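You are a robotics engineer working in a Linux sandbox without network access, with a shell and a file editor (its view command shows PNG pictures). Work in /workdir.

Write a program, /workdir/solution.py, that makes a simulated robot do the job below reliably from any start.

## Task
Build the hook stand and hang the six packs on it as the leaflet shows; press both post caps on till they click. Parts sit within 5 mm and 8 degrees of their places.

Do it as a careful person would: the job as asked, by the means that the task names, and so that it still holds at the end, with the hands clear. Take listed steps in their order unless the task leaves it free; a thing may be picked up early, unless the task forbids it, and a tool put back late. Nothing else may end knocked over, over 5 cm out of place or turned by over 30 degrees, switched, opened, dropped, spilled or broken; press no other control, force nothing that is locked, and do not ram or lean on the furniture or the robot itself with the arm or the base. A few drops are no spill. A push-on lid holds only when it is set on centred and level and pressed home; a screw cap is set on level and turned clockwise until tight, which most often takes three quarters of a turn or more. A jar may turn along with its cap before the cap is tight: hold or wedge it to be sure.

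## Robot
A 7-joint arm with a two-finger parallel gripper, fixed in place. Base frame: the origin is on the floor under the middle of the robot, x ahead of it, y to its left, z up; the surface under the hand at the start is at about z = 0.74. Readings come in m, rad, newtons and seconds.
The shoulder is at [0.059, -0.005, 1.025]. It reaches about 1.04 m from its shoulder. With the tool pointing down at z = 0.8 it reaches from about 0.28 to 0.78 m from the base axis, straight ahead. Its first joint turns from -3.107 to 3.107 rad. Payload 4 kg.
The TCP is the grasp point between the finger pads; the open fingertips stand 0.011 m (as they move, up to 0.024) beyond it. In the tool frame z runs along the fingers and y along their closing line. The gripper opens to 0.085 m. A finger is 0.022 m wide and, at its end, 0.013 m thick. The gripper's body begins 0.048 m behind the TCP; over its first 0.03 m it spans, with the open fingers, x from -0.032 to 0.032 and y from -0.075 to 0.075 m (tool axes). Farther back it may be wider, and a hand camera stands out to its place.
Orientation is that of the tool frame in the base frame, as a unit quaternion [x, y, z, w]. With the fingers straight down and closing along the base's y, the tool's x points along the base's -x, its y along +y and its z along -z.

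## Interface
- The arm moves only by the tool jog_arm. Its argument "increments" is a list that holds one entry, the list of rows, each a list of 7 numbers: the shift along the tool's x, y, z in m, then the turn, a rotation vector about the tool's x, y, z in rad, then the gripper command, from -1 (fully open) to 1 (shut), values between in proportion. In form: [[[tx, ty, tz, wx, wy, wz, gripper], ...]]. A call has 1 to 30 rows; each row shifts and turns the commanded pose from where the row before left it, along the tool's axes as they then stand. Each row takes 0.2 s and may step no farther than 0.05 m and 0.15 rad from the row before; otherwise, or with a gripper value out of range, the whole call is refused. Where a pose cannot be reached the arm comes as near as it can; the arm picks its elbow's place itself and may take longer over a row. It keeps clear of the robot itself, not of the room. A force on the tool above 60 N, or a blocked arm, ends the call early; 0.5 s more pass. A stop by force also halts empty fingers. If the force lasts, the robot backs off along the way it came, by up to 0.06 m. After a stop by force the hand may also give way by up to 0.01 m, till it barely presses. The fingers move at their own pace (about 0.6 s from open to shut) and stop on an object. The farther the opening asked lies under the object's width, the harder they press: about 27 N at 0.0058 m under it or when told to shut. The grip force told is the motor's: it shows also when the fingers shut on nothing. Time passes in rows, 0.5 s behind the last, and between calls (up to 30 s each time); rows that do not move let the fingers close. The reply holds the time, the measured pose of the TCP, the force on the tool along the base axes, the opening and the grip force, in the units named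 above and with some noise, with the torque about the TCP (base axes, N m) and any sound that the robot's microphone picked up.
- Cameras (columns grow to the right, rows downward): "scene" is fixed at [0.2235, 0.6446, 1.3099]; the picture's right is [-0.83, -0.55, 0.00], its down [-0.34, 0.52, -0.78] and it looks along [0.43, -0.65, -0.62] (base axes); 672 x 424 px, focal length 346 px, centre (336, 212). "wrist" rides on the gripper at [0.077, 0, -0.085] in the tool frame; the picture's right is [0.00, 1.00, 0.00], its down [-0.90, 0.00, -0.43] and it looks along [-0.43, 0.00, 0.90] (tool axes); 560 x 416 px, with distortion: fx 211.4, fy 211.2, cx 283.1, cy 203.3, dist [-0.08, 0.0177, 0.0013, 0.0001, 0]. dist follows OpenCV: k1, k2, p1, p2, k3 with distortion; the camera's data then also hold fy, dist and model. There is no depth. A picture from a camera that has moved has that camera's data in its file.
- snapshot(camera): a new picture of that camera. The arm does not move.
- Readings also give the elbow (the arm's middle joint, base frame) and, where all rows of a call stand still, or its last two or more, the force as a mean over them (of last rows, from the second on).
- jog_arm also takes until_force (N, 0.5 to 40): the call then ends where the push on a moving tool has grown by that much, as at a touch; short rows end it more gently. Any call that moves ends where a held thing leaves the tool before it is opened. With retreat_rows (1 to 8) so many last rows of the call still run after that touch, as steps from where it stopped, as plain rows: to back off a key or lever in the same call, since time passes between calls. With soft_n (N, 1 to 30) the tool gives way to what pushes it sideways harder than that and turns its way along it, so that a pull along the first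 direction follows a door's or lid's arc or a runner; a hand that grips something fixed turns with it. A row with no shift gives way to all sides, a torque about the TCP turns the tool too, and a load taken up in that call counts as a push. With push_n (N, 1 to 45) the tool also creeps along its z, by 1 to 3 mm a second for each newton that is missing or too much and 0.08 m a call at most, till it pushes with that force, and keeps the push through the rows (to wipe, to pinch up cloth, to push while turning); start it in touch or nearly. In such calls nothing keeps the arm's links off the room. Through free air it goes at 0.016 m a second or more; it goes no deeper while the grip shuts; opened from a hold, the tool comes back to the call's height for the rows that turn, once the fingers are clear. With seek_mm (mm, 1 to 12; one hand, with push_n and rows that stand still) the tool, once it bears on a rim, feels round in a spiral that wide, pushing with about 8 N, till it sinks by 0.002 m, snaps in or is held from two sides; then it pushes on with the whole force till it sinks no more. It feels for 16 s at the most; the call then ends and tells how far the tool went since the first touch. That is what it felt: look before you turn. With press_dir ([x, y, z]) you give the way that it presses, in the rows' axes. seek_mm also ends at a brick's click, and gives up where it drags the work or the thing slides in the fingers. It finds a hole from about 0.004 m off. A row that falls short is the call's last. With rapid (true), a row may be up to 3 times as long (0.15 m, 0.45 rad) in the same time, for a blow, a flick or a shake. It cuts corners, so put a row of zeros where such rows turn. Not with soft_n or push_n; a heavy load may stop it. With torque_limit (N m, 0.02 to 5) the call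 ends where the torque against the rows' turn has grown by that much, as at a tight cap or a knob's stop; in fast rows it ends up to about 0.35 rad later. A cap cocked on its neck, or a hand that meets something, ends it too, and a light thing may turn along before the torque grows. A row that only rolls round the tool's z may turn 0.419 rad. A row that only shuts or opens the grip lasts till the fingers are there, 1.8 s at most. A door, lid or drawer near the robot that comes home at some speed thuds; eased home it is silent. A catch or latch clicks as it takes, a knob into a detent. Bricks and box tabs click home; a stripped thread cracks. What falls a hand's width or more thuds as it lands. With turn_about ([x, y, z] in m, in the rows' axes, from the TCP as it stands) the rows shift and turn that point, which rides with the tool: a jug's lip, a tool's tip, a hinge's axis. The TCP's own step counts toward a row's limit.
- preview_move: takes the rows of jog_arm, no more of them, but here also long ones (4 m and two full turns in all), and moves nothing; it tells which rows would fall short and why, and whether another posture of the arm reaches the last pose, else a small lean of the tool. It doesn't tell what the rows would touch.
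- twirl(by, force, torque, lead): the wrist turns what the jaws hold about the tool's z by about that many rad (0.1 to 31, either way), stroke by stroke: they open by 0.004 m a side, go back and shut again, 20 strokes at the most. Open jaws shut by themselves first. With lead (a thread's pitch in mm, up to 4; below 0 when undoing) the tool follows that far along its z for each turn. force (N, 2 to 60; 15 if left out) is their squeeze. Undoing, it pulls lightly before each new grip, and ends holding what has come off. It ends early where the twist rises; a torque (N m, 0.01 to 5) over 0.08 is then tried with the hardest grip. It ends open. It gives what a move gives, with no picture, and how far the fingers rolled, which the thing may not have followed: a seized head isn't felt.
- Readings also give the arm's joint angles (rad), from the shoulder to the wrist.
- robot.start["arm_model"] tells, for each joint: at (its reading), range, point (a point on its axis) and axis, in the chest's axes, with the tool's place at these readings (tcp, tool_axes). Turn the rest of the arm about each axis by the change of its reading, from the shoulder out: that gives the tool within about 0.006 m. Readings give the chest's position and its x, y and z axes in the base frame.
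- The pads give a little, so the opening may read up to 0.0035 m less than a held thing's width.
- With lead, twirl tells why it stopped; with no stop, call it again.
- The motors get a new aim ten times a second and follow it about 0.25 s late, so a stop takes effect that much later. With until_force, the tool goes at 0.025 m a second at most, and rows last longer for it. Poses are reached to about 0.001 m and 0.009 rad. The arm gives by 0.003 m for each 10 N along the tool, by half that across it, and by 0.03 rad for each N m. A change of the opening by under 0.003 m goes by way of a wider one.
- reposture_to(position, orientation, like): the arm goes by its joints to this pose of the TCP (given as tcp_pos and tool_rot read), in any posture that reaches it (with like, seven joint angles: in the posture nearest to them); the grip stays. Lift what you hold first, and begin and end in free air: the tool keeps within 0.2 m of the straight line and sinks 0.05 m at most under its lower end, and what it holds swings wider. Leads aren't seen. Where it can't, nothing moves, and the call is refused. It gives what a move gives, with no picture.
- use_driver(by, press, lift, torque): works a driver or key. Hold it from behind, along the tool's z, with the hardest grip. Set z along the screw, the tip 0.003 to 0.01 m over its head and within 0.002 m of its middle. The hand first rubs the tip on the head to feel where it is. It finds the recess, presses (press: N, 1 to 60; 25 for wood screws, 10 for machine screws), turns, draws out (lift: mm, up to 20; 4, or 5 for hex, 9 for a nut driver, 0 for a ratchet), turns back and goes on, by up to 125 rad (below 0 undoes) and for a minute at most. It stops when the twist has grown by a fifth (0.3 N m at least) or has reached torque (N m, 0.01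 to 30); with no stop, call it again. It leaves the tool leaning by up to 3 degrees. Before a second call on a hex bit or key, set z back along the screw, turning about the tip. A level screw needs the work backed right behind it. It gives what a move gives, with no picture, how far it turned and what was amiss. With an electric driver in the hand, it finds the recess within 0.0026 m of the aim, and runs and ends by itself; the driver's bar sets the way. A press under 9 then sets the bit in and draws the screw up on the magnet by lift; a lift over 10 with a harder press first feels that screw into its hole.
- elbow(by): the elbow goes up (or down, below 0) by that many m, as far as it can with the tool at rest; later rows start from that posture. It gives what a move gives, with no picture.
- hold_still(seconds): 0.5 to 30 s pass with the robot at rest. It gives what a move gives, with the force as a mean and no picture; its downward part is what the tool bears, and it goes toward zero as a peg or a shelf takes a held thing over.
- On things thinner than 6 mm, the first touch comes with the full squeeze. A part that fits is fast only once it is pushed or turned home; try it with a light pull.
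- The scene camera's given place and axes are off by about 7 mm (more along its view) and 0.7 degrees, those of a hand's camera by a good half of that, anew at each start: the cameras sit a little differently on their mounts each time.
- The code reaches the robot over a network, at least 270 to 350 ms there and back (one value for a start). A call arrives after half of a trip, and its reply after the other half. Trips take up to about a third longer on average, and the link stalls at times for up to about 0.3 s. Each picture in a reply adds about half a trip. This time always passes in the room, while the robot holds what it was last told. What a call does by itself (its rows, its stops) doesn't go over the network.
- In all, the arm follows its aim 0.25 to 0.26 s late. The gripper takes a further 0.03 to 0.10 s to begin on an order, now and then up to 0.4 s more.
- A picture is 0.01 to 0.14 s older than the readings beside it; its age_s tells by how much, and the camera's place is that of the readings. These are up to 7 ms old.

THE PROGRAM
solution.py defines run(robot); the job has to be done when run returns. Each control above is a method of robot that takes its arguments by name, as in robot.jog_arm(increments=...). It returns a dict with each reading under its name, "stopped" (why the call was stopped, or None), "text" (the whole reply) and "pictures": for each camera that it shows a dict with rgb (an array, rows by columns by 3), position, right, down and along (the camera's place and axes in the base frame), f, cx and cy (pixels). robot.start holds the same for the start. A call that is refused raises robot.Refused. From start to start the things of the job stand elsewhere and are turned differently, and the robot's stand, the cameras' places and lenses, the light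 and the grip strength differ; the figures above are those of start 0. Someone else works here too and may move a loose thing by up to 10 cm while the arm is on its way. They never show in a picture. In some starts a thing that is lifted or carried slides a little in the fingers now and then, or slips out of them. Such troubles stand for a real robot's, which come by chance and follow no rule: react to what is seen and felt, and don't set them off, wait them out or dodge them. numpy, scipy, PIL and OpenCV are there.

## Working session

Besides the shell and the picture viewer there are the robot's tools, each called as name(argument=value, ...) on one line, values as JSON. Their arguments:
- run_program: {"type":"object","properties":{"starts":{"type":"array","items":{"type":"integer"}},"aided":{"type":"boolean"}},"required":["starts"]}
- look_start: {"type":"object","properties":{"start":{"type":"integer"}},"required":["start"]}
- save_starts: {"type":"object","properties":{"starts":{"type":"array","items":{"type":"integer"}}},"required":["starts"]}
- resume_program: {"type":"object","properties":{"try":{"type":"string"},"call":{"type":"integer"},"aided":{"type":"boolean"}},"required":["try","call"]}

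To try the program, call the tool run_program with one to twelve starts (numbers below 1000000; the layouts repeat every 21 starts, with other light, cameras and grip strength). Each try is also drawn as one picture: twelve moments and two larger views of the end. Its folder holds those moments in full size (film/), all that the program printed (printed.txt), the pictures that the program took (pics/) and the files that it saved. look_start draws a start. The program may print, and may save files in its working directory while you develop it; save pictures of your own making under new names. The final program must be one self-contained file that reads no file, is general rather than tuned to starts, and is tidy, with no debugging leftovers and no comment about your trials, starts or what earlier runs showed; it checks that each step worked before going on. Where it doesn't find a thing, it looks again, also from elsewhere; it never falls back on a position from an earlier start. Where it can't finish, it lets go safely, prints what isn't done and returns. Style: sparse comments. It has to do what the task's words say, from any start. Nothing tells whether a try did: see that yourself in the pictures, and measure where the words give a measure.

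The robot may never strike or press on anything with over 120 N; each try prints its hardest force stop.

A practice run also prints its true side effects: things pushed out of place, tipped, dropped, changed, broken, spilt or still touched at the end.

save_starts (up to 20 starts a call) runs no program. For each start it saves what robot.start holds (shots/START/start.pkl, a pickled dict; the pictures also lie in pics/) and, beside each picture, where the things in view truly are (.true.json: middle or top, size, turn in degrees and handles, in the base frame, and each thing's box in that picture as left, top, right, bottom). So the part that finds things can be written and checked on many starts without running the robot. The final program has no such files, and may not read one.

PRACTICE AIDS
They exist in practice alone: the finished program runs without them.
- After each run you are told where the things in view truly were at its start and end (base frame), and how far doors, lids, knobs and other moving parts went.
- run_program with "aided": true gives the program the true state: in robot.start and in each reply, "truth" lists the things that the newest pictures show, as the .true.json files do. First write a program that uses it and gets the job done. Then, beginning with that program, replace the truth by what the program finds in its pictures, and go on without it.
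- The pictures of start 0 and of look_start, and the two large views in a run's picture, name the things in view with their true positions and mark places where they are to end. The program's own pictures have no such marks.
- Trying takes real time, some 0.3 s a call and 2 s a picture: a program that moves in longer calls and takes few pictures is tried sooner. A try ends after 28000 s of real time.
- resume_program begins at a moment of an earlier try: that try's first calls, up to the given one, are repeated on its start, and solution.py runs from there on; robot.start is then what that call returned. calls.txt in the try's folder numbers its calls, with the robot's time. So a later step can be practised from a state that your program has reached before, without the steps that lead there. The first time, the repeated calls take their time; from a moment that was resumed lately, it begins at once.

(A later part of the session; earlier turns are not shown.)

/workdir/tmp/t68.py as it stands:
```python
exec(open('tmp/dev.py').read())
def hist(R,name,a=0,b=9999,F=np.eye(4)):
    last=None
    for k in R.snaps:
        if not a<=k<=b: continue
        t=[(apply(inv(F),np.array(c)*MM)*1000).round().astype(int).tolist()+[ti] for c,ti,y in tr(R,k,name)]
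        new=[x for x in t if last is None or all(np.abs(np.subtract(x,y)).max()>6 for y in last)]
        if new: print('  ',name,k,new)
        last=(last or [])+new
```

```bash
cd /workdir && awk '$1>=730' runs/024_start180/log.txt | cut -c1-135 | grep -v " lean \| stand \|neighbour" | head -150
```

```text
730 1606s c137 w26 pick sign 7 0.97 [0.2 4.7] [-0.2 -1.5 -0.0 -12.2 -1.1 -0.3]  <err -0.5,0.1,-0.4 t1/0>
733 1612s c137 w26 grip None 4 3.70 35.90 [-0.100 0.700 0.700] [-0.4 -0.5 -0.2 -2.0 -0.0 -3.5] 
736 1622s c137 w26 STAGED sign [102.6 -306.6 323.2] 
737 1627s c137 w26 TROUBLE the part left the fingers None 
745 1645s c140 w27 candidate sign 0.16 [0.527 0.052 0.818]  <err -40.2,-27.1,-56.9 t46/47>
745 1645s c140 w27 candidate sign 0.14 [0.440 0.052 0.911]  <err -57.4,-7.5,-29.1 t129/47>
745 1645s c140 w27 candidate sign 0.13 [0.486 0.064 0.751]  <err -53.7,-3.4,-110.2 t9/47>
752 1665s c145 w27 candidate sign 0.04 [0.534 0.088 0.810]  <err -36.4,21.1,-68.9 t51/47>
752 1665s c145 w27 candidate sign 0.04 [0.571 0.035 0.839]  <err -6.1,-35.9,-48.7 t64/47>
752 1665s c145 w27 candidate sign 0.02 [0.656 -0.015 0.873]  <err 126.0,-59.5,-76.7 t147/47>
758 1680s c148 w27 candidate sign 0.26 [0.462 0.061 0.948]  <err -29.7,0.4,15.5 t119/47>
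767 1706s c153 w28 candidate sign 0.07 [0.517 0.069 0.902]  <err -2.1,5.2,-53.3 t161/47>
767 1706s c153 w28 candidate sign 0.04 [0.548 -0.026 0.881]  <err 28.4,-70.4,-66.9 t142/47>
767 1706s c153 w28 candidate sign 0.02 [0.614 0.133 0.817]  <err 95.6,18.1,-79.3 t74/47>
776 1728s c157 w28 candidate sign 0.10 [0.551 0.098 0.903]  <err 2.1,23.0,-51.7 t160/47>
776 1728s c157 w28 candidate sign 0.03 [0.570 0.061 0.844]  <err 13.1,-38.6,-33.8 t51/47>
776 1728s c157 w28 candidate sign 0.01 [0.571 -0.068 0.888]  <err 45.3,-91.9,-30.7 t101/47>
783 1749s c160 w28 candidate sign 0.37 [0.616 -0.298 0.760]  <err 78.9,-385.7,-103.6 t21/47>
791 1770s c161 w28 inspect sign 0.00 0.00 0.02 0.07 True  <err 81.3,-494.8,-50.9 t135/47>
791 1770s c161 w28 candidate sign 0.23 [0.598 -0.293 0.749]  <err 56.6,-384.3,-116.6 t27/47>
791 1770s c161 w28 candidate sign 0.03 [0.529 0.047 0.765]  <err -2.3,-21.1,-95.4 t4/47>
799 1788s c164 w29 candidate sign 0.05 [0.498 -0.012 0.791]  <err -68.3,-58.7,-93.5 t59/47>
799 1788s c164 w29 candidate sign 0.00 [0.448 0.032 0.740]  <err -84.9,-39.0,-120.2 t0/47>
806 1806s c166 w29 candidate sign 0.03 [0.476 0.171 0.867]  <err -48.4,54.3,-53.7 t104/47>
806 1806s c166 w29 candidate sign 0.00 [0.654 0.474 0.748]  <err 118.1,404.5,-113.0 t4/47>
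806 1806s c166 w29 candidate sign 0.00 [0.265 0.343 0.740]  <err -268.4,271.8,-120.8 t0/47>
819 1837s c171 w29 candidate sign 0.12 [0.394 0.038 0.857]  <err -121.9,-15.0,-93.7 t149/47>
819 1837s c171 w29 candidate sign 0.02 [0.480 0.095 0.891]  <err -51.8,25.6,-66.5 t177/47>
825 1857s c174 w29 candidate sign 0.03 [0.402 0.007 0.795]  <err -89.8,-54.8,-137.4 t118/47>
825 1857s c174 w29 candidate sign 0.00 [0.450 0.023 0.740]  <err -82.9,-48.4,-120.3 t0/47>
856 1937s c181 w30 candidate sign 0.00 [0.289 0.355 0.753]  <err -242.3,290.8,-108.2 t8/47>
856 1937s c181 w30 candidate sign 0.00 [0.261 0.500 0.739]  <err -271.6,428.8,-121.0 t0/47>
856 1937s c181 w30 candidate sign 0.00 [0.453 0.308 0.739]  <err -79.6,236.8,-121.0 t0/47>
862 1948s c183 w31 candidate sign 0.00 [0.813 0.677 0.740]  <err 280.4,606.0,-121.0 t0/47>
862 1948s c183 w31 candidate sign 0.00 [0.456 0.308 0.740]  <err -76.6,237.0,-121.0 t0/47>
878 1988s c187 w31 candidate sign 0.00 [0.371 0.308 0.739]  <err -161.6,236.6,-121.1 t0/47>
885 2009s c189 w31 inspect sign 0.44 0.06 0.45 0.42 True  <err 11.4,-1.3,-14.0 t49/47>
885 2009s c189 w31 review 
893 2029s c190 w31 sight hook 0.63 1.31 0.57 [0.6 -0.1 -0.6 9.9 1.1 -0.1]  <err -0.5,0.3,-1.1 t5/6>
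893 2029s c190 w31 sight hook 0.63 1.31 0.55 [0.7 -0.1 -0.6 9.6 0.8 0.1]  <err -0.5,0.3,-1.1 t5/6>
893 2029s c190 w31 sight blue 0.54 0.64 1.89 [0.1 0.6 -0.6 17.0 -5.0 27.9]  <err -0.6,0.6,-0.1 t1/1>
893 2029s c190 w31 sight hook 0.63 1.31 0.55 [0.7 -0.1 -0.6 9.6 0.7 0.2]  <err -0.5,0.3,-1.1 t5/6>
893 2029s c191 w31 sight blue 0.42 1.28 1.45 [-0.3 1.7 -0.3 11.9 17.1 14.5]  <err -1.0,0.2,-0.9 t1/2>
900 2042s c191 w31 sight hook 0.64 1.17 0.47 [-0.5 -0.5 -0.5 8.1 -0.8 0.2]  <err -0.3,0.4,-0.9 t5/6>
900 2042s c191 w31 sight hook 0.63 1.21 0.47 [-0.6 -0.5 -0.5 8.1 -0.8 0.4]  <err -0.3,0.4,-0.9 t5/6>
900 2042s c192 w31 sight orange 0.07 1.43 5.34 [-0.4 -1.2 0.8 -46.7 -0.7 -80.7]  <err -1.0,0.1,1.4 t3/1>
907 2058s c192 w32 sight hook 0.51 0.97 0.67 [-0.7 -0.1 -0.2 11.2 -0.6 3.5]  <err -0.2,0.5,-0.8 t5/6>
907 2058s c193 w32 sight orange 0.59 1.41 0.52 [0.2 1.6 -0.2 4.9 -3.9 -6.6]  <err -0.6,-0.0,0.5 t0/1>
907 2058s c193 w32 sight hook 0.63 1.18 0.45 [-0.6 -0.5 -0.4 7.8 -0.8 0.3]  <err -0.3,0.4,-0.9 t5/6>
907 2058s c193 w32 sight orange 0.81 1.23 1.84 [-1.1 2.3 -0.5 28.9 10.1 -9.4]  <err -0.3,1.5,-0.9 t2/2>
913 2070s c194 w32 sight hook 0.72 1.51 0.81 [0.6 -0.2 -0.5 13.6 0.7 3.3]  <err 0.1,0.1,-1.2 t5/6>
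913 2070s c194 w32 sight hook 0.73 1.42 0.80 [0.5 -0.2 -0.5 13.6 0.7 2.9]  <err 0.1,0.1,-1.2 t5/6>
913 2070s c194 w32 sight green 0.71 1.11 1.01 [-0.4 1.5 -0.8 15.9 6.6 -4.3]  <err 0.0,0.6,-0.4 t1/1>
913 2070s c194 w32 sight hook 0.73 1.39 0.79 [0.4 -0.2 -0.5 13.5 0.8 2.7]  <err 0.1,0.1,-1.2 t5/6>
913 2070s c194 w32 sight green 0.25 1.68 0.46 [-0.1 1.6 -0.8 4.0 -6.5 -2.5]  <err -0.3,0.1,-1.5 t0/1>
913 2070s c194 w32 site sign 1.09 inf 
919 2084s c195 w32 inspect sign 0.12 0.26 True  <err -5.0,-17.4,3.6 t24/47>
927 2101s c198 w32 candidate sign 0.25 [0.547 0.113 0.827]  <err -27.4,40.4,-106.3 t121/47>
934 2124s c200 w32 inspect sign 0.00 0.17 0.18 0.21 True  <err 12.8,19.4,-107.8 t59/47>
934 2124s c200 w32 candidate sign 0.15 [0.503 0.158 0.758]  <err -46.3,78.3,-106.7 t23/47>
934 2124s c200 w32 candidate sign 0.05 [0.503 -0.048 0.758]  <err -33.1,-124.2,-102.7 t7/47>
945 2161s c207 w33 candidate sign 0.04 [0.434 0.193 0.759]  <err -75.9,132.1,-108.4 t31/47>
945 2161s c207 w33 candidate sign 0.04 [0.567 0.088 0.835]  <err -10.3,3.1,-60.8 t74/47>
945 2161s c207 w33 candidate sign 0.00 [0.507 0.060 0.740]  <err -25.6,-11.3,-120.5 t0/47>
951 2180s c209 w33 candidate sign 0.26 [0.457 0.051 0.936]  <err -30.9,-8.4,14.8 t104/47>
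951 2180s c209 w33 candidate sign 0.02 [0.652 0.155 0.980]  <err 158.8,83.7,98.6 t56/47>
960 2206s c213 w33 candidate sign 0.12 [0.401 -0.011 0.852]  <err -114.5,-48.7,-87.2 t129/47>
960 2206s c213 w33 candidate sign 0.04 [0.640 -0.083 0.821]  <err 108.7,-108.6,-70.6 t69/47>
960 2206s c213 w33 candidate sign 0.02 [0.569 0.059 0.912]  <err -11.2,-6.1,-5.1 t100/47>
968 2226s c218 w34 candidate sign 0.11 [0.466 -0.041 0.766]  <err -97.0,-105.5,-106.1 t40/47>
968 2226s c218 w34 candidate sign 0.10 [0.554 0.081 0.774]  <err -16.8,0.8,-106.6 t54/47>
968 2226s c218 w34 candidate sign 0.02 [0.555 -0.048 0.789]  <err 23.4,-92.9,-78.9 t32/47>
975 2248s c219 w34 candidate sign 0.60 [0.593 -0.273 0.753]  <err 55.0,-361.5,-111.0 t23/47>
982 2262s c220 w34 inspect sign 0.00 0.00 0.00 0.16 True  <err 59.4,-441.6,-88.8 t31/47>
989 2274s c225 w34 candidate sign 0.02 [0.480 0.018 0.869]  <err -39.7,-7.9,-51.7 t104/47>
989 2274s c225 w34 candidate sign 0.00 [0.448 0.035 0.740]  <err -84.9,-36.0,-120.2 t0/47>
996 2293s c228 w34 candidate sign 0.00 [0.583 0.457 0.804]  <err 96.0,382.7,-121.4 t110/47>
996 2293s c228 w34 candidate sign 0.00 [0.265 0.343 0.740]  <err -268.4,271.8,-120.8 t0/47>
1009 2326s c234 w35 candidate sign 0.04 [0.407 0.062 0.811]  <err -116.0,-54.4,-83.2 t73/47>
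1009 2326s c234 w35 candidate sign 0.04 [0.404 0.009 0.792]  <err -87.5,-49.3,-138.7 t117/47>
1009 2326s c234 w35 candidate sign 0.01 [0.486 0.082 0.754]  <err -53.4,14.8,-107.0 t8/47>
1015 2347s c237 w35 candidate sign 0.00 [0.450 0.020 0.740]  <err -82.9,-51.4,-120.3 t0/47>
1038 2408s c245 w36 candidate sign 0.10 [0.584 -0.406 0.747]  <err 50.9,-526.0,-162.3 t90/47>
1046 2428s c246 w36 candidate sign 0.01 [0.331 0.334 0.886]  <err -235.4,272.0,-57.2 t135/47>
1046 2428s c246 w36 candidate sign 0.01 [0.305 0.389 0.773]  <err -245.8,273.7,-141.2 t96/47>
1046 2428s c246 w36 candidate sign 0.00 [0.249 0.488 0.739]  <err -283.6,416.8,-121.0 t0/47>
1052 2440s c247 w36 candidate sign 0.00 [0.813 0.677 0.740]  <err 280.4,606.0,-121.0 t0/47>
1052 2440s c247 w36 candidate sign 0.00 [0.459 0.308 0.740]  <err -73.6,237.0,-121.0 t0/47>
1060 2456s c249 w36 candidate sign 0.00 [0.371 -0.144 0.755]  <err -154.0,-211.1,-105.9 t11/47>
1068 2478s c250 w36 candidate sign 0.00 [0.371 0.308 0.739]  <err -161.6,236.6,-121.1 t0/47>
1075 2498s c252 w36 inspect sign 0.19 0.25 0.21 0.43 True  <err -25.7,-6.8,20.6 t126/47>
1075 2498s c252 w36 move sign False 
1075 2498s c253 w37 plan sign 14.43 101 True 195 0.00 
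1079 2513s c254 w37 pick sign 101 0.46 [0.4 27.4] [-1.0 -0.5 0.1 -9.0 2.4 -2.4]  <err -25.8,-5.9,20.6 t127/47>
1083 2520s c254 w37 grip None 20 0.10 31.70 [1.200 -0.500 0.200] [-0.3 -0.2 -0.8 -1.8 -1.2 0.6] 
1085 2523s c254 w37 TROUBLE the fingers did not get hold of the part None 
1086 2524s c254 w37 review 
1096 2543s c254 w37 sight hook 0.49 1.10 0.49 [0.6 -0.2 -0.5 8.5 0.1 0.0]  <err -0.5,-0.3,-1.0 t5/6>
1096 2543s c255 w37 sight hook 0.49 1.09 0.48 [0.6 -0.2 -0.5 8.4 0.1 0.1]  <err -0.5,-0.2,-1.0 t5/6>
1096 2543s c255 w37 sight blue 0.61 0.63 2.19 [-0.0 0.7 -0.6 16.0 -5.4 34.3]  <err -0.4,0.2,-0.1 t1/1>
1096 2543s c255 w37 sight hook 0.49 1.09 0.48 [0.6 -0.2 -0.5 8.3 0.0 -0.1]  <err -0.5,-0.3,-1.0 t5/6>
1096 2543s c255 w37 sight blue 0.72 1.22 1.26 [-0.3 1.6 -0.1 10.0 18.9 5.2]  <err -1.0,-0.4,-0.6 t1/2>
1104 2563s c256 w37 sight hook 0.53 1.18 0.42 [-0.8 -0.2 -0.3 7.1 -0.3 -1.6]  <err 0.1,0.5,-0.7 t5/6>
1104 2563s c256 w37 sight hook 0.53 1.17 0.41 [-0.8 -0.2 -0.3 7.0 -0.3 -1.4]  <err 0.1,0.5,-0.7 t5/6>
1104 2563s c256 w37 sight orange 0.56 1.18 0.58 [-0.9 0.9 0.0 -1.5 4.0 9.2]  <err -1.0,0.6,0.8 t0/1>
1104 2563s c256 w37 sight hook 0.53 1.18 0.42 [-0.8 -0.2 -0.3 7.2 -0.4 -1.5]  <err 0.1,0.5,-0.7 t5/6>
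1104 2563s c256 w37 sight orange 0.66 0.99 1.81 [-0.9 1.8 -0.3 18.6 24.3 -7.7]  <err 0.3,0.7,-0.5 t2/2>
1112 2577s c257 w37 sight hook 0.63 1.35 0.66 [0.7 0.2 -0.7 11.3 -1.2 -1.9]  <err 0.5,0.3,-1.2 t5/6>
1112 2577s c257 w37 sight hook 0.63 1.33 0.69 [0.7 0.2 -0.7 11.7 -1.5 -2.2]  <err 0.5,0.4,-1.2 t5/6>
1112 2577s c257 w37 sight green 0.58 1.64 1.64 [-0.8 2.2 -1.1 19.8 11.2 -17.3]  <err 0.9,0.9,-0.8 t1/1>
1112 2577s c258 w37 sight hook 0.63 1.32 0.68 [0.6 0.2 -0.7 11.6 -1.3 -2.2]  <err 0.5,0.4,-1.2 t5/6>
1112 2577s c258 w37 sight green 0.82 2.14 1.74 [-0.1 3.3 -0.3 24.5 -6.9 -16.5]  <err 0.8,0.5,-1.1 t1/1>
1112 2577s c258 w37 site sign inf inf 
1119 2598s c259 w37 inspect sign 0.49 0.31 True  <err -26.0,-6.0,19.7 t126/47>
1119 2598s c259 w37 move sign False 
1119 2598s c261 w37 plan sign 15.16 36 True 195 0.00 
1123 2613s c261 w38 pick sign 36 0.84 [0.087 1.089] [-1.8 -9.1 4.6 -226.9 0.2 0.5]  <err -24.8,-3.8,16.3 t139/47>
1126 2619s c261 w38 grip None 20 0.00 32.40 [-0.100 -0.400 -0.200] [-0.1 0.1 -0.6 0.3 -3.1 0.8] 
1128 2622s c261 w38 TROUBLE the fingers did not get hold of the part None 
1129 2624s c261 w38 review 
1138 2640s c262 w38 sight hook 0.41 0.86 0.56 [0.1 -0.4 -0.1 8.5 0.8 4.7]  <err -0.9,-0.1,-0.8 t5/6>
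1138 2640s c262 w38 sight hook 0.41 0.84 0.55 [0.1 -0.4 -0.1 8.4 0.8 4.7]  <err -0.9,-0.1,-0.8 t5/6>
1138 2640s c263 w38 sight blue 0.47 0.52 1.75 [-0.0 0.9 -0.4 13.7 5.0 26.9]  <err -0.4,-0.0,0.4 t1/1>
1138 2640s c263 w38 sight hook 0.41 0.84 0.55 [0.1 -0.4 -0.1 8.4 0.8 4.6]  <err -0.9,-0.1,-0.8 t5/6>
1138 2640s c263 w38 sight blue 0.59 1.49 1.36 [-0.3 1.9 -0.4 12.6 19.6 4.9]  <err -1.2,-0.3,-0.6 t1/2>
1146 2659s c264 w38 sight hook 0.57 1.63 0.91 [-1.0 -0.1 -0.4 15.7 0.5 -1.9]  <err -0.2,0.6,-1.4 t6/6>
1146 2659s c264 w38 sight hook 0.58 1.61 0.91 [-0.9 -0.1 -0.4 15.7 0.6 -1.8]  <err -0.2,0.7,-1.4 t6/6>
1146 2659s c264 w38 sight orange 0.18 1.56 3.70 [0.0 -1.6 0.5 -64.4 -0.3 6.2]  <err -0.4,0.2,0.7 t4/1>
1154 2677s c265 w38 sight hook 0.50 1.44 0.85 [-1.1 -0.2 -0.1 14.6 -1.4 1.8]  <err -0.1,0.6,-1.0 t5/6>
1154 2677s c265 w38 sight orange 0.72 1.40 0.55 [0.6 1.2 0.3 -0.5 -2.7 -9.1]  <err -0.4,-0.4,1.0 t0/1>
1154 2677s c266 w38 sight hook 0.58 1.63 0.90 [-1.0 -0.1 -0.4 15.7 0.6 -1.8]  <err -0.1,0.6,-1.4 t6/6>
1154 2677s c266 w38 sight orange 0.38 0.35 1.06 [-0.8 0.2 -0.3 7.9 16.7 1.6]  <err -1.0,0.8,-1.3 t1/2>
1161 2694s c267 w38 sight hook 0.60 1.47 0.88 [0.6 0.0 -0.5 14.6 0.9 4.5]  <err 0.4,0.4,-1.2 t5/6>
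1161 2694s c267 w38 sight hook 0.59 1.52 0.90 [0.6 -0.0 -0.5 14.9 0.8 5.2]  <err 0.4,0.5,-1.2 t5/6>
1161 2694s c267 w38 sight green 0.55 1.57 1.74 [-0.6 2.0 -1.1 18.5 9.5 -22.3]  <err 0.6,1.1,-0.7 t1/1>
1161 2694s c267 w38 sight hook 0.59 1.52 0.91 [0.6 -0.0 -0.5 14.9 0.8 5.3]  <err 0.4,0.5,-1.2 t5/6>
1161 2694s c267 w38 sight green 0.80 2.00 1.61 [-0.1 2.9 -0.4 20.6 -7.4 -17.7]  <err 0.4,0.6,-1.2 t1/1>
1161 2694s c267 w38 site sign inf inf 
1168 2716s c268 w39 inspect sign 0.66 0.25 True  <err -25.1,-3.1,16.5 t139/47>
1168 2716s c268 w39 move sign False 
1168 2716s c298 w39 nudge sign 8.14 [-0.057 -0.057 0.000] 
1173 2763s c298 w39 nudged False [-61.5 -61.0 -0.2] [0.800 -0.300 0.300] 
1175 2766s c298 w39 site sign inf inf 
1182 2788s c299 w40 inspect sign 0.00 0.00 True  <err -82.9,-59.9,16.3 t142/47>
1189 2812s c300 w40 candidate sign 0.56 [0.635 0.122 0.755]  <err 55.1,40.4,-153.3 t89/47>
1199 2845s c305 w40 inspect sign 0.00 0.03 0.07 0.10 True  <err 53.2,-49.2,-99.4 t35/47>
1208 2877s c311 w41 candidate sign 0.31 [0.653 0.024 0.757]  <err 96.7,-64.0,-111.4 t33/46>
1217 2905s c314 w41 inspect sign 0.00 0.00 0.00 0.02 True  <err -8.8,-101.5,29.8 t93/46>
1217 2905s c314 w41 candidate sign 0.17 [0.602 0.094 0.861]  <err 26.7,8.8,-70.1 t116/46>
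1217 2905s c314 w41 candidate sign 0.16 [0.611 0.074 0.850]  <err 39.8,-15.8,-85.2 t123/46>
```

```bash
cd /workdir && awk '$1>=399 && $1<1016' runs/024_start182/log.txt | cut -c1-110 | grep " hook\|STAGED\|TROUB" | grep -v "neighbour\|in hand" | awk 'NR<=12 || /inspect|STAGED|TROUB|plan/' | head -60; cat tmp/t93.py; ls runs/024_start182/ | head -20
```

```text
544 1339s c196 w23 --- a hook 
550 1352s c198 w23 inspect hook 0.00 0.13 True  <err -42.8,249.2,3.9 t169/83>
556 1366s c200 w23 candidate hook 0.59 [0.375 0.350 0.754]  <err -93.9,82.5,24.1 t72/83>
564 1385s c202 w23 inspect hook 0.00 0.08 0.00 0.07 True  <err -87.2,86.9,23.6 t147/83>
570 1402s c207 w24 candidate hook 0.43 [0.383 0.395 0.843]  <err -83.0,85.4,29.9 t113/83>
578 1434s c209 w24 inspect hook 0.00 0.00 0.00 0.00 True  <err -83.1,85.6,29.7 t113/83>
578 1434s c209 w24 candidate hook 0.42 [0.384 0.412 0.815]  <err -91.0,74.4,16.7 t110/83>
586 1454s c210 w24 inspect hook 0.00 0.15 0.00 0.13 True  <err -88.9,90.2,31.3 t129/83>
586 1454s c210 w24 candidate hook 0.25 [0.374 0.369 0.788]  <err -109.8,33.6,-5.3 t145/83>
593 1467s c211 w24 inspect hook 0.00 0.00 0.00 0.09 True  <err -144.8,-8.2,23.3 t138/83>
605 1494s c219 w25 candidate hook 0.37 [0.400 0.399 0.835]  <err -77.8,71.3,31.9 t106/83>
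613 1518s c220 w25 inspect hook 0.00 0.02 0.00 0.07 True  <err -88.2,90.0,37.7 t45/83>
621 1541s c222 w25 inspect hook 0.00 0.12 0.00 0.07 True  <err -28.7,52.8,-2.9 t162/83>
628 1562s c224 w25 inspect hook 0.00 0.08 0.00 0.16 True  <err -104.5,22.2,56.5 t95/83>
668 1673s c258 w27 inspect hook 0.00 0.00 0.16 0.12 True  <err 0.6,101.8,49.4 t56/2>
684 1722s c262 w28 inspect hook 0.00 0.00 0.00 0.00 True  <err -60.4,-121.9,53.2 t102/90>
691 1740s c264 w28 inspect hook 0.00 0.00 0.00 0.00 True  <err -68.3,-114.0,23.2 t10/90>
697 1758s c265 w28 inspect hook 0.00 0.06 0.00 0.07 True  <err -109.6,-1.2,25.2 t75/83>
739 1862s c281 w29 inspect hook 0.00 0.00 0.00 0.00 True  <err 9.7,-158.4,20.7 t36/90>
767 1940s c295 w30 inspect hook 0.00 0.00 0.00 0.00 True  <err -280.3,-497.6,18.0 t149/90>
776 1965s c298 w31 inspect hook 0.00 0.00 0.02 0.29 True  <err -62.2,83.6,43.5 t108/83>
784 1982s c302 w31 inspect hook 0.40 0.39 0.39 0.39 True  <err -0.8,1.3,-0.2 t1/2>
792 2002s c306 w31 inspect hook 0.27 0.27 0.27 0.29 True  <err -1.1,2.2,-0.2 t1/2>
800 2022s c308 w31 inspect hook 0.11 0.18 0.19 0.07 True  <err 18.2,130.3,-8.1 t95/2>
807 2036s c309 w31 inspect hook 0.00 0.15 0.12 0.11 True  <err 14.2,141.2,-5.4 t60/2>
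815 2056s c311 w32 inspect hook 0.00 0.00 0.00 0.11 True  <err -272.1,-492.7,46.2 t112/90>
824 2080s c315 w32 inspect hook 0.09 0.18 0.11 0.09 True  <err 12.2,268.9,0.4 t154/83>
831 2097s c318 w32 inspect hook 0.02 0.09 0.07 0.38 True  <err -0.8,1.9,-0.1 t2/2>
839 2122s c322 w32 inspect hook 0.29 0.26 0.26 0.22 True  <err -0.9,1.3,-0.2 t1/2>
839 2122s c323 w32 plan hook 7.10 116 True 43 1.13 
851 2154s c324 w33 STAGED hook [-9.0 -310.6 327.8] 
852 2160s c324 w33 TROUBLE the part left the fingers None 
910 2316s c359 w35 inspect hook 0.00 0.00 0.09 0.07 True  <err 61.6,-404.4,11.8 t87/90>
917 2335s c361 w35 inspect hook 0.00 0.00 0.03 0.20 True  <err 39.6,-442.0,39.9 t100/90>
939 2396s c373 w36 inspect hook 0.02 0.09 0.05 0.05 True  <err 114.5,267.6,4.4 t90/90>
961 2455s c383 w36 inspect hook 0.00 0.00 0.11 0.15 True  <err -109.5,85.2,33.7 t92/83>
977 2492s c388 w37 inspect hook 0.05 0.38 0.05 0.26 True  <err 1.5,2.3,0.9 t124/90>
985 2511s c391 w37 inspect hook 0.27 0.28 0.29 0.21 True  <err 0.7,1.0,0.0 t91/90>
994 2539s c395 w37 inspect hook 0.00 0.42 0.00 0.00 True  <err 0.7,0.6,0.5 t92/90>
1003 2562s c398 w37 inspect hook 0.42 0.41 True  <err 0.6,0.3,-0.1 t91/90>
1003 2562s c398 w37 plan hook 5.39 63 True 350 0.00 
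1015 2591s c404 w38 TROUBLE the part left the fingers None 
exec(open('tmp/t68.py').read())
# usage: t93 name mm run:call ...   shows the inspect pictures of the last inspect at or before the call
name,mm=sys.argv[1],float(sys.argv[2]); ims=[]
for a in sys.argv[3:]:
    run,c=a.split(':'); R=Rec(run); e=[e for e in R.ev('inspect',name) if e['call']<=int(c)][-1]; T=e['part'][1]; K=KINDS[name]
    print(a,e['call'],(apply(inv(e[os.environ.get('F','board')]),apply(T,K.body.centre))*1000).round(),(e[os.environ.get('F','board')][:3,:3].T@T[:3,2]).round(2),[( (apply(inv(e[os.environ.get('F','board')]),np.array(c)*MM)*1000).round().tolist(),t,y) for c,t,y in tr(R,[k for k in R.snaps if k<=e['call']][-1],name)])
    for p in R.before(e['call'],2):
        im,s,off=zoom(p,apply(T,K.body.centre),mm,400); wire(im,p,K.body.solids[:8],T,s,off=off); ims.append(im)
tile(ims,4)
calls.txt
film
film.png
log.txt
pics
pics0.bin
pics1.bin
pics2.bin
pics3.bin
pics4.bin
pics5.bin
pics6.bin
printed.txt
rec0.part
solution.py
```

```bash
cd /workdir && cat src/c_x_find.py
```

```text
# ---------------------------------------------------------------- finding things

def tilted(axis, *degrees):
    return [rot(axis, d * DEG) for d in degrees]


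class Kind:
    """A sort of thing: its body, its outlines and coloured areas, and the ways in which it may rest."""

    def __init__(self, name, body, edges, areas=None, rests=(np.eye(4),), twins=(), turns=24, flat=False, spots=None):
        self.name, self.body, self.edges, self.rests, self.flat = name, body, edges, rests, flat
        self.twins = np.array([np.eye(4), *twins])
        self.some_twins = self.twins[::len(self.twins) // 8 or 1]
        self.areas = []
        for shape, colour in areas or edges:
            shown = np.nonzero(shape.tint > 0)[0]
            some = shown[::len(shown) // 130 + 1]
            self.areas.append((shape.skin[some], shape.skin_area[some] * shape.tint[some, None] * len(shown) / len(some), colour))
        self.resting = self._resting(rests, turns)
        self.arms = np.linalg.norm(np.cross((body.corners - body.centre)[:, None], np.eye(3)), axis=2).max(0)
        size = np.ptp(body.corners, axis=0)
        self.length = np.eye(3)[size.argmax()] * (size.max() > 1.8 * np.median(size))
        middle = pose(edges[0][0].centre)
        flips = middle @ rot(X, np.arange(1 + (name in ('post', 'bar', 'cap', 'sign'))) * np.pi) @ inv(middle)
        self.mistaken = flips[:, None] @ pose(np.outer([0, *range(-78, 79, 6)], self.length) * MM)
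        self.loose = (8, 8, 0.1, 0.02, 0.02, 3) if flat else (4, 4, 4, *np.clip(6 * MM / self.arms / DEG, 2, 12))
        self.spots = self.areas[0][0][::len(self.areas[0][0]) // 20 + 1] if spots is None else np.array(spots) * MM

    def aligned(self, T, like):
        """Of the poses that look the same as T, the one nearest to like."""
        if len(self.twins) > 2:
            return pose(T[:3, 3], axes_from(T[:3, 2], like[:3, 0]))
        return min((T @ twin for twin in self.twins), key=lambda A: apart(A, like)[1])

    def off(self, T, goal):
        """How far the middle of the thing at T is from the goal, and how far it is turned."""
        middle = pose(self.body.centre)
        return apart(self.aligned(T, goal) @ middle, goal @ middle)

    def overlaps(self, A, B):
        return np.mean(self.body.depth(apply(inv(B) @ A, shape_cloud(self.body).points.reshape(-1, 3))).min(1) < 2 * MM) > 0.25

    def _resting(self, rests, turns):
        poses, ways = [], []
        for (way, rest), lift in itertools.product(enumerate(rests), (0,) if self.flat else (0, 8 * MM)):
            alike = sum(abs((rest @ twin @ inv(rest))[2, 2] - 1) < 1e-6 for twin in self.twins)
            for k in range(-(-turns // alike)):
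                T = rot(Z, k * 2 * np.pi / turns) @ rest @ pose(-self.body.centre)
                T[2, 3] += lift - apply(T, self.body.corners)[:, 2].min()
                poses.append(T), ways.append(way)
        return np.array(poses), np.array(ways)


STEEP = 0.55
HALF_TURN = [rot(Z, np.pi)]
ROUND = tilted(Z, *range(15, 360, 15))
KINDS = {kind.name: kind for kind in [
    Kind('base', BASE, [(BASE, 'dark'), (STRIP, 'yellow')], [(STRIP, 'yellow'), (PLATE_FACE, 'slate')], turns=48, flat=True),
    Kind('tray', TRAY, [(TRAY_FACE, 'wood')], twins=HALF_TURN, flat=True),
    Kind('board', BOARD, [(BOARD_FACE, 'wood')], twins=HALF_TURN, flat=True),
    Kind('leaflet', LEAFLET, [(PANEL, 'dark')], [(PANEL, 'dark'), (MARGIN, 'paper')], flat=True),
    Kind('post', POST, [(POST, 'chrome')], rests=tilted(X, 0, 90), twins=ROUND, turns=48,
         spots=[(0, 0, z) for z in range(5, 190, 12)]),
    Kind('bar', BAR, [(BAR, 'dark')], rests=tilted(X, 0, 90, 180), twins=HALF_TURN, turns=72,
         spots=[(x, 0, z) for x in np.linspace(-128, 128, 11) for z in (8, 20)]),
    Kind('cap', CAP, [(CAP, 'red')], rests=tilted(X, 0, 90, 180), twins=ROUND, turns=8),
    Kind('hook', HOOK, [(HOOK, 'chrome')], turns=48,
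         rests=[rot(X, 0.06), rot(X, 0.24) @ rot(Y, np.pi)] + tilted(Y, 90, -90),
         spots=[ROD[0] + s * (ROD[1] - ROD[0]) for s in np.linspace(0.1, 1, 11)] + [(ROD[1] + ROD[2]) / 2]
         + [(x, 0, z) for x in (-5, 5) for z in (22, 36)]),
    Kind('sign', SIGN, [(SIGN_FACE, 'yellow')], None, tilted(X, 0, 90), HALF_TURN, 36),
    *[Kind(colour, PACK, [(PACK, colour)], [(PACK, colour), (PRINT, colour + ' print')],
           tilted(X, 0, 25, 50, 85) + tilted(Y, 90), HALF_TURN, 16)
      for colour in ('blue', 'orange', 'green')]]}


class Judge:
    """Marks poses of a kind by how well its colours fill its outline in the pictures; about 1 at best."""

    def __init__(self, kind, pics, others, floors=()):
        self.kind, self.pics, self.others, self.floors = kind, pics, others, floors
        self.images = {}

    def image(self, pic, colour):
        if (pic, colour) not in self.images:
            self.images[pic, colour] = pic.evidence(colour) * blank_out(pic, self.others)
        return self.images[pic, colour]

    def cover(self, poses, pics):
        score, whole, centre = np.zeros(len(poses)), 0.0, self.kind.body.centre
        for (points, areas, colour), pic in itertools.product(self.kind.areas, pics):
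            rel = inv(pic.T) @ poses
            eye = inv(rel)[:, :3, 3] - centre
            shown = np.maximum(eye @ areas.T - (areas * (points - centre)).sum(1), 0) / (eye ** 2).sum(1, keepdims=True)
            uv = pic.project(*np.swapaxes(rel[:, :3].astype(np.float32) @ np.c_[points, np.ones(len(points))].T.astype(np.float32), 0, 1))
            score += (shown * pic.sample(self.image(pic, colour), uv)).sum(1)
            whole += shown[0] @ (0.05 + pic.sample(np.abs(self.image(pic, colour)), uv[0]))
        return score / max(whole, 1e-12)

    def polish(self, T, pics, spread=1.0):
        """Jiggles the pose T towards the best cover."""
        body, loose = self.kind.body, not self.kind.flat
        shift, spins = max(6 * MM, 0.09 * body.radius), np.clip(0.012 / self.kind.arms, 0.08, 0.3)
        sigma = np.r_[shift, shift, 5 * MM * loose, spins * [loose, loose, 1]] * spread
        T = T @ pose(body.centre)
        for _ in range(7):
            x = RANDOM.normal(size=(80, 6)) * sigma
            x[0] = 0
            poses = pose(T[:3, 3] + x[:, :3], T[:3, :3] @ turn(x[:, 3:])) @ pose(-body.centre)
            sunk = np.maximum(TABLE - 1 * MM - (poses[:, 2, :3] @ body.corners.T).min(1) - poses[:, 2, 3], 0)
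            poses[:, 2, 3] += sunk
            x[:, 2] += sunk
            best = x[np.argsort(-self.cover(poses, pics))[:8]]
            step = best.mean(0)
            T = pose(T[:3, 3] + step[:3], T[:3, :3] @ turn(step[3:]))
            sigma = (0.35 * sigma + 0.5 * np.sqrt(best.var(0) + 0.5 * step ** 2)) * (sigma > 0)
        return T @ pose(-body.centre)

    def ground(self, T, within=15 * MM):
        """The low corners of the thing at T, and how far they are above what lies under them."""
        points = apply(T, self.kind.body.corners)
        gaps = points[:, 2] - TABLE
        for shape, F in self.floors:
            gaps = np.minimum(gaps, (np.abs(apply(inv(F), points)) - shape.solids[0].corners.max(0)).max(1))
        return points[gaps < within], gaps[gaps < within]

    def fit(self, T, pics, reach=0, loose=None, pivot=None):
        kind = self.kind
        frame = T @ pose(kind.body.centre if pivot is None else pivot)
        return fit(kind.edges, T, pics, loose or kind.loose, frame, self.others, None if kind.flat else self.ground, reach)

    def buried(self, T):
        """The share of the thing at T that would be deep inside the others."""
        points = apply(T, shape_cloud(self.kind.body).centres)
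        return np.mean(np.any([shape.depth(apply(inv(F), points)).min(1) < -6 * MM for shape, F in self.others], 0))

    def mark(self, T, share, pics):
        """From 0 to 1. A steep post mirrors the bench, so its colour tells nothing; few things lie upside down."""
        share *= (1 - self.buried(T)) * (0.85 if T[2, 2] < -0.7 else 1)
        if not share or self.kind.name == 'post' and abs(T[2, 2]) > STEEP:
            return 0.7 * share
        return share * soft(self.cover(T[None], pics)[0], 0.2, 1.1)

    def trim(self, T, pics, **options):
        """The pose that the edges give near T, and its mark."""
        found = [self.fit(T, pics, reach, **options) for reach in (0, 10)]
        return max(((T, self.mark(T, share, pics)) for T, share in found), key=lambda f: f[1])

    def refine(self, poses, pics):
        """The best pose that rough ones lead to, and its mark. It is also tried shifted lengthwise and end for end."""
        poses = np.array([self.polish(T, pics) for T in poses])
        cover = self.cover(poses, pics)
        found = [max((self.trim(T, pics) for T in poses[cover >= cover.max() - 0.12]), key=lambda f: f[1])]
        for flipped, slides in enumerate(found[0][0] @ self.kind.mistaken):
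            k = self.cover(slides, pics).argmax()
            if k or flipped:
                found.append(self.trim(slides[k], pics))
        return max(found, key=lambda f: f[1])

    def shoulder(self, T):
        """How plainly a post at T shows a step where its shoulder would be."""
        axis, steps = apply(T, np.outer(SHOULDER + np.arange(-12, 13), Z) * MM), []
        for pic in self.pics:
            side = unit(np.cross(axis - pic.T[:3, 3], T[:3, 2]))
            uv = pic.pixels(axis + side * np.arange(-6, 7)[:, None, None] * MM)
            strip = pic.sample(pic.contrast(None), uv)
            steps.append(np.abs(strip[:, 2:] - strip[:, :-2]).mean((0, 2)).max() * pic.sample(pic.clear, uv).min())
        return np.sqrt(steps).sum()

    def lengthwise(self, T):
        """Finds the ends of a post that lies along T, and which is which."""
        poses = (T @ self.kind.mistaken).reshape(-1, 4, 4)
        scores = 0.5 * self.cover(poses, self.pics) + [self.fit(A, self.pics)[1] + 0.02 * self.shoulder(A) for A in poses]
        return self.trim(poses[scores.argmax()], self.pics)

    def about_rod(self, T, props):
        """Poses, with their marks, in which a hook could rest on the props (shape, pose) with its rod along that of T."""
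        middle, cloud = pose((ROD[0] + ROD[1]) / 2 * MM), shape_cloud(HOOK)
        poses = T @ middle @ np.array([flip @ roll @ at(y=y) for flip in tilted(Z, 0, 180) for roll in tilted(Y, *range(0, 360, 30))
                                       for y in range(-36, 37, 4)]) @ inv(middle)
        poses, chosen = poses[(gap(cloud, poses, props) > -6 * MM) & upheld(cloud, HOOK_WEIGHT, poses, props)], []
        for A in poses[np.argsort(-self.cover(np.r_[T[None], poses], self.pics)[1:])]:
            chosen += [A] * all(np.any(np.greater(self.kind.off(A, B), (6 * MM, 0.6))) for B in chosen)
        return [self.trim(A, self.pics) for A in chosen[:10]]

    def hollow(self, T):
        """How plainly a cap at T shows the hole in its foot; below 0 if the foot is seen to be closed."""
        score = 0.0
        for pic in self.pics:
            square = unit(T[:3, 3] - pic.T[:3, 3]) @ T[:3, 2]
            middle, rim = (pic.sample(pic.contrast(None), pic.pixels(apply(T @ np.array(ROUND), X * r * MM)))[..., 0] for r in (2.5, 8.5))
            score += square * (square > 0.4) * (0.7 - np.percentile(middle, 25) / (np.median(rim) + 1))
        return score

    def open_end(self, T):
        """Finds which end of a cap that stands or lies along T is the open one."""
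        found = [(self.hollow(A), *self.trim(A, self.pics)) for A in T @ self.kind.mistaken[:, 0]]
        return max(found, key=lambda f: f[0] + 3 * f[2])[1:]

    def flanks(self, feet, axes):
        """How plainly the two edges show of a post that rises from each of the feet along its axis."""
        score = 0
        for pic in self.pics:
            side = unit(np.cross(feet - pic.T[:3, 3], axes)) * MM
            for height in range(30, POST_LENGTH, 14):
                offsets = np.array([-2, 2, -2, 2]) + np.array([-1, -1, 1, 1]) * (8 if height < SHOULDER else 5)
                uv = pic.pixels(feet + axes * height * MM + side * offsets[:, None, None])
                colours = pic.sample(pic.contrast(None), uv)
                steps = np.minimum(np.abs(colours[::2] - colours[1::2]).mean(2), 16) * pic.sample(pic.clear, uv).min(0)
                score = score + np.sqrt(steps.prod(0))
        for shape, T in self.others:
            score *= np.minimum(*(shape.depth(apply(inv(T), feet + axes * height)).min(1) for height in (0.06, 0.13))) > 4 * MM
        return score

    def crossings(self):
        """Feet and axes of the posts whose edges could be a straight line from each of the last two pictures."""
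        a, b = self.pics[-2:]
        ends = [a.lines()[:, None], b.lines()[None]]
        normals = np.broadcast_arrays(*(unit(np.cross(rays[..., 0, :], rays[..., 1, :])) for rays in ends))
        axes = np.cross(*normals)
        steep = np.abs(axes[..., 2]) > 0.15
        planes, axes = np.stack([*normals, np.broadcast_to(Z, axes.shape)], -2)[steep], unit(axes * axes[..., 2:])[steep]
        levels = np.c_[planes[:, 0] @ a.T[:3, 3], planes[:, 1] @ b.T[:3, 3], np.full(len(planes), TABLE + 6 * MM)]
        feet = np.linalg.solve(planes, (levels + np.array([[[s, t, 0]] for s in (-8, 8) for t in (-8, 8)]) * MM)[..., None])[..., 0]
        near = axes[:, 2] > 0.3
        for pic, rays in zip((a, b), ends):
            ray = np.broadcast_to(rays.mean(-2), normals[0].shape)[steep]
            across = np.cross(ray, np.cross(axes, ray))
            near &= np.abs(((pic.T[:3, 3] - feet[0]) * across).sum(1) / (axes * across).sum(1) - 0.1) < 0.1
        return feet[:, near].reshape(-1, 3), np.tile(axes[near], (4, 1))

    def standing(self, area):
        """The best pose in the area of a post that stands on end or leans, and its mark. Only its edges tell of it."""
        score = self.flanks(area.points(1) + Z * 4 * MM, Z).reshape(area.size)
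        poses = [pose(area.point(i, j, 4 * MM)) for i, j in peaks(score, 3, 0)[:6]]
        feet, axes = self.crossings() if len(self.pics) > 1 else np.zeros((2, 0, 3))
        for count in (300, 100, 50, 50) if len(feet) else ():
            best = np.argsort(-self.flanks(feet, axes))[:count]
            jolts = RANDOM.normal(size=(2, 12, len(best), 3)) * (2, 2, 0) * MM * np.linspace(0, 1.5, 12)[:, None, None]
            feet, axes = (feet[best] + jolts[0]).reshape(-1, 3), unit(axes[best] + (jolts[1] - jolts[0]) / 0.19).reshape(-1, 3)
        for k in np.argsort(-self.flanks(feet, axes))[:200] if len(feet) else ():
            T = pose(feet[k], axes_from(axes[k], X))
            poses += [T] * all(self.kind.off(T, other)[0] > 10 * MM for other in poses)
        found = [self.trim(T, self.pics) for T in poses[:12] if area.holds(T[:3, 3])]
        return max(found, key=lambda f: f[1], default=(area.F, 0.0))

    def near(self, point, yaw=np.eye(4), ways=3):
        """The best pose of a thing that rests on about that point in one of its usual ways, and its mark."""
        pics = facing(self.pics, point + Z * 0.02, 5)
        if not pics:
            return pose(point), 0.0
        poses, rests = self.kind.resting
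        shifts = np.r_[[0 * X], rot(Z, np.arange(6) * np.pi / 3)[:, :3, 0], 2 * rot(Z, np.arange(6) * np.pi / 3 + 0.5)[:, :3, 0]]
        shifts = shifts[:max(1, 2000 // len(poses))] * 0.16 * self.kind.body.radius
        poses = pose((shifts + point)[:, None]) @ yaw @ poses
        poses, rests = poses.reshape(-1, 4, 4), np.tile(rests, len(shifts))
        cover = self.cover(poses, pics)
        if cover.max() < -0.25:
            return poses[0], 0.0
        order = np.argsort(-cover)
        firsts = order[np.sort(np.unique(rests[order], return_index=True)[1])[:ways]]
        return self.refine(poses[firsts[cover[firsts] >= cover.max() - 0.25]], pics)

    def propped(self, point, props):
        """Like near, for a thing that leans in any way on the props (shape, pose)."""
        def best(poses, count, sunk):
            poses = poses[np.argsort(-self.cover(poses, pics))[:20 * count]]
            return poses[np.argsort(gap(shape_cloud(body), poses, props) < -sunk, kind='stable')[:count]]

        pics, body = facing(self.pics, point + Z * 0.02, 4), self.kind.body
        if not pics:
            return pose(point), 0.0
        poses = pose(R=Rotation.random(4000, RANDOM).as_matrix()) @ pose(-body.centre)
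        x = RANDOM.normal(size=(len(poses), 3)) * 0.3 * body.radius
        x[:, 2] = np.abs(x[:, 2]) / 3 - apply(poses, body.corners)[..., 2].min(1)
        poses = np.array([self.polish(T, pics, 2) for T in best(pose(point + x) @ poses, 12, 8 * MM)])
        T, mark = self.refine(best(poses, 4, 8 * MM), pics)
        return T, mark * (1 if gap(shape_cloud(body), T[None], props)[0] > -4 * MM else 0.5)

    def spots(self, area, count):
        """Places in the area where the kind's colour shows, the likeliest first."""
        kind = self.kind
        images = [self.image(pic, kind.areas[0][2]) for pic in self.pics]
        levels, rim = {}, int(kind.body.radius / area.cell) + 2
        best = np.full(area.size, -np.inf, np.float32)
        for T in kind.resting[0]:
            total = np.zeros(area.size, np.float32)
            for x, y, z in apply(T, kind.spots):
                h, i, j = np.abs(HEIGHTS - z).argmin(), rim + round(x / area.cell), rim + round(y / area.cell)
                if h not in levels:
                    levels[h] = np.pad(cv2.GaussianBlur(area.level(HEIGHTS[h], self.pics, images), (0, 0), 0.7), rim,
                                       constant_values=-0.5)
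                total += levels[h][i:i + area.size[0], j:j + area.size[1]]
            np.maximum(best, total / len(kind.spots), out=best)
        best = cv2.GaussianBlur(best, (0, 0), 0.06 * kind.body.radius / area.cell) if kind.areas[0][2] != 'chrome' else best
        reach = int(np.clip(kind.body.radius * 0.4, 0.01, 0.03) / area.cell)
        return [area.point(i, j) for i, j in peaks(best, reach, -0.65)[:count]]

    def search(self, area, tries, count=1, props=()):
        """Things of the kind in the area as (pose, mark), the surest first; it ends at count sure ones."""
        found, kept = [self.standing(area)] if self.kind.name == 'post' else [], []
        for point in self.spots(area, tries):
            found.append(self.near(point, pose(R=area.F[:3, :3])))
            if props and found[-1][1] < 0.5:
                found.append(self.propped(point, props))
            kept = []
            for T, mark in sorted(found, key=lambda f: -f[1]):
                if area.holds(apply(T, self.kind.body.centre)) and not any(self.kind.overlaps(T, other) for other, _ in kept):
                    kept.append((T, mark))
            if sum(mark > 0.45 for _, mark in kept) >= count:
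                break
        return kept


def peaks(image, reach, least):
    """The cells that are higher than all within reach, the highest first."""
    cells = np.argwhere((image == ndimage.maximum_filter(image, 2 * reach + 1)) & (image > least))
    return cells[np.argsort(-image[tuple(cells.T)])]


def blank_out(pic, things):
    """0 where the things (shape, pose) show in the picture, 1 elsewhere."""
    mask = np.ones(pic.raw.shape[:2], np.float32)
    for shape, T in things:
        for solid in shape.solids:
            uv = pic.pixels(apply(T, solid.outline))
            uv = uv[np.abs(uv).max(1) < 2000]
            if len(uv) > 2:
                outline = cv2.convexHull(uv.round().astype(np.int32))
                cv2.fillConvexPoly(mask, outline, 0)
                cv2.polylines(mask, [outline], True, 0, 2)
    return mask


class Area:
    """A level rectangle, x by y in the frame F, as a grid of cells."""

    def __init__(self, F, x, y, cell=3 * MM):
        self.F, self.cell, (self.corner, self.far) = F, cell, np.array([x, y]).T
        self.size = tuple(int(np.ceil((b - a) / cell / 8)) * 8 for a, b in (x, y))

    def holds(self, point):
        p = apply(inv(self.F), point)[:2]
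        return bool(((p > self.corner) & (p < self.far)).all())

    def point(self, i, j, height=0.0):
        x, y, z = np.broadcast_arrays(self.corner[0] + i * self.cell, self.corner[1] + j * self.cell, height)
        return np.stack([x, y, z], -1) @ self.F[:3, :3].T + self.F[:3, 3]

    def points(self, every):
        return self.point(*np.mgrid[:self.size[0]:every, :self.size[1]:every].reshape(2, -1))

    def level(self, height, pics, images):
        """The mean of what the images show at that height over each cell; near pictures count more."""
        total, weight = 0.0, 0.5
        coarse = self.point(*np.mgrid[-4.5:self.size[0] + 4:8, -4.5:self.size[1] + 4:8], height)
        for pic, image in zip(pics, images):
            near = 1 / np.linalg.norm(coarse - pic.T[:3, 3], axis=2, keepdims=True)
            maps = cv2.resize(np.dstack([pic.pixels(coarse), near]).astype(np.float32), None, fx=8, fy=8)[8:-8, 8:-8]
            uv = np.ascontiguousarray(maps[..., :2])
            total = total + maps[..., 2] * cv2.remap(image, uv, None, cv2.INTER_LINEAR)
            weight = weight + maps[..., 2] * cv2.remap(pic.clear, uv, None, cv2.INTER_LINEAR)
        return total / weight


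HEIGHTS = np.array([4, 9, 14, 20, 27, 36, 47, 60, 75, 92, 120, 160, 210]) * MM


def facing(pics, point, count):
    """The nearest few pictures that show the point."""
    around = point + 0.03 * np.array([0 * X, X, -X, Y, -Y, Z, 2 * Z])
    worth = [pic.sample(pic.clear, pic.pixels(around)).mean() ** 2 / np.linalg.norm(pic.T[:3, 3] - point) for pic in pics]
    return [pics[k] for k in np.argsort(worth)[::-1][:count] if worth[k] > 0.3]
```

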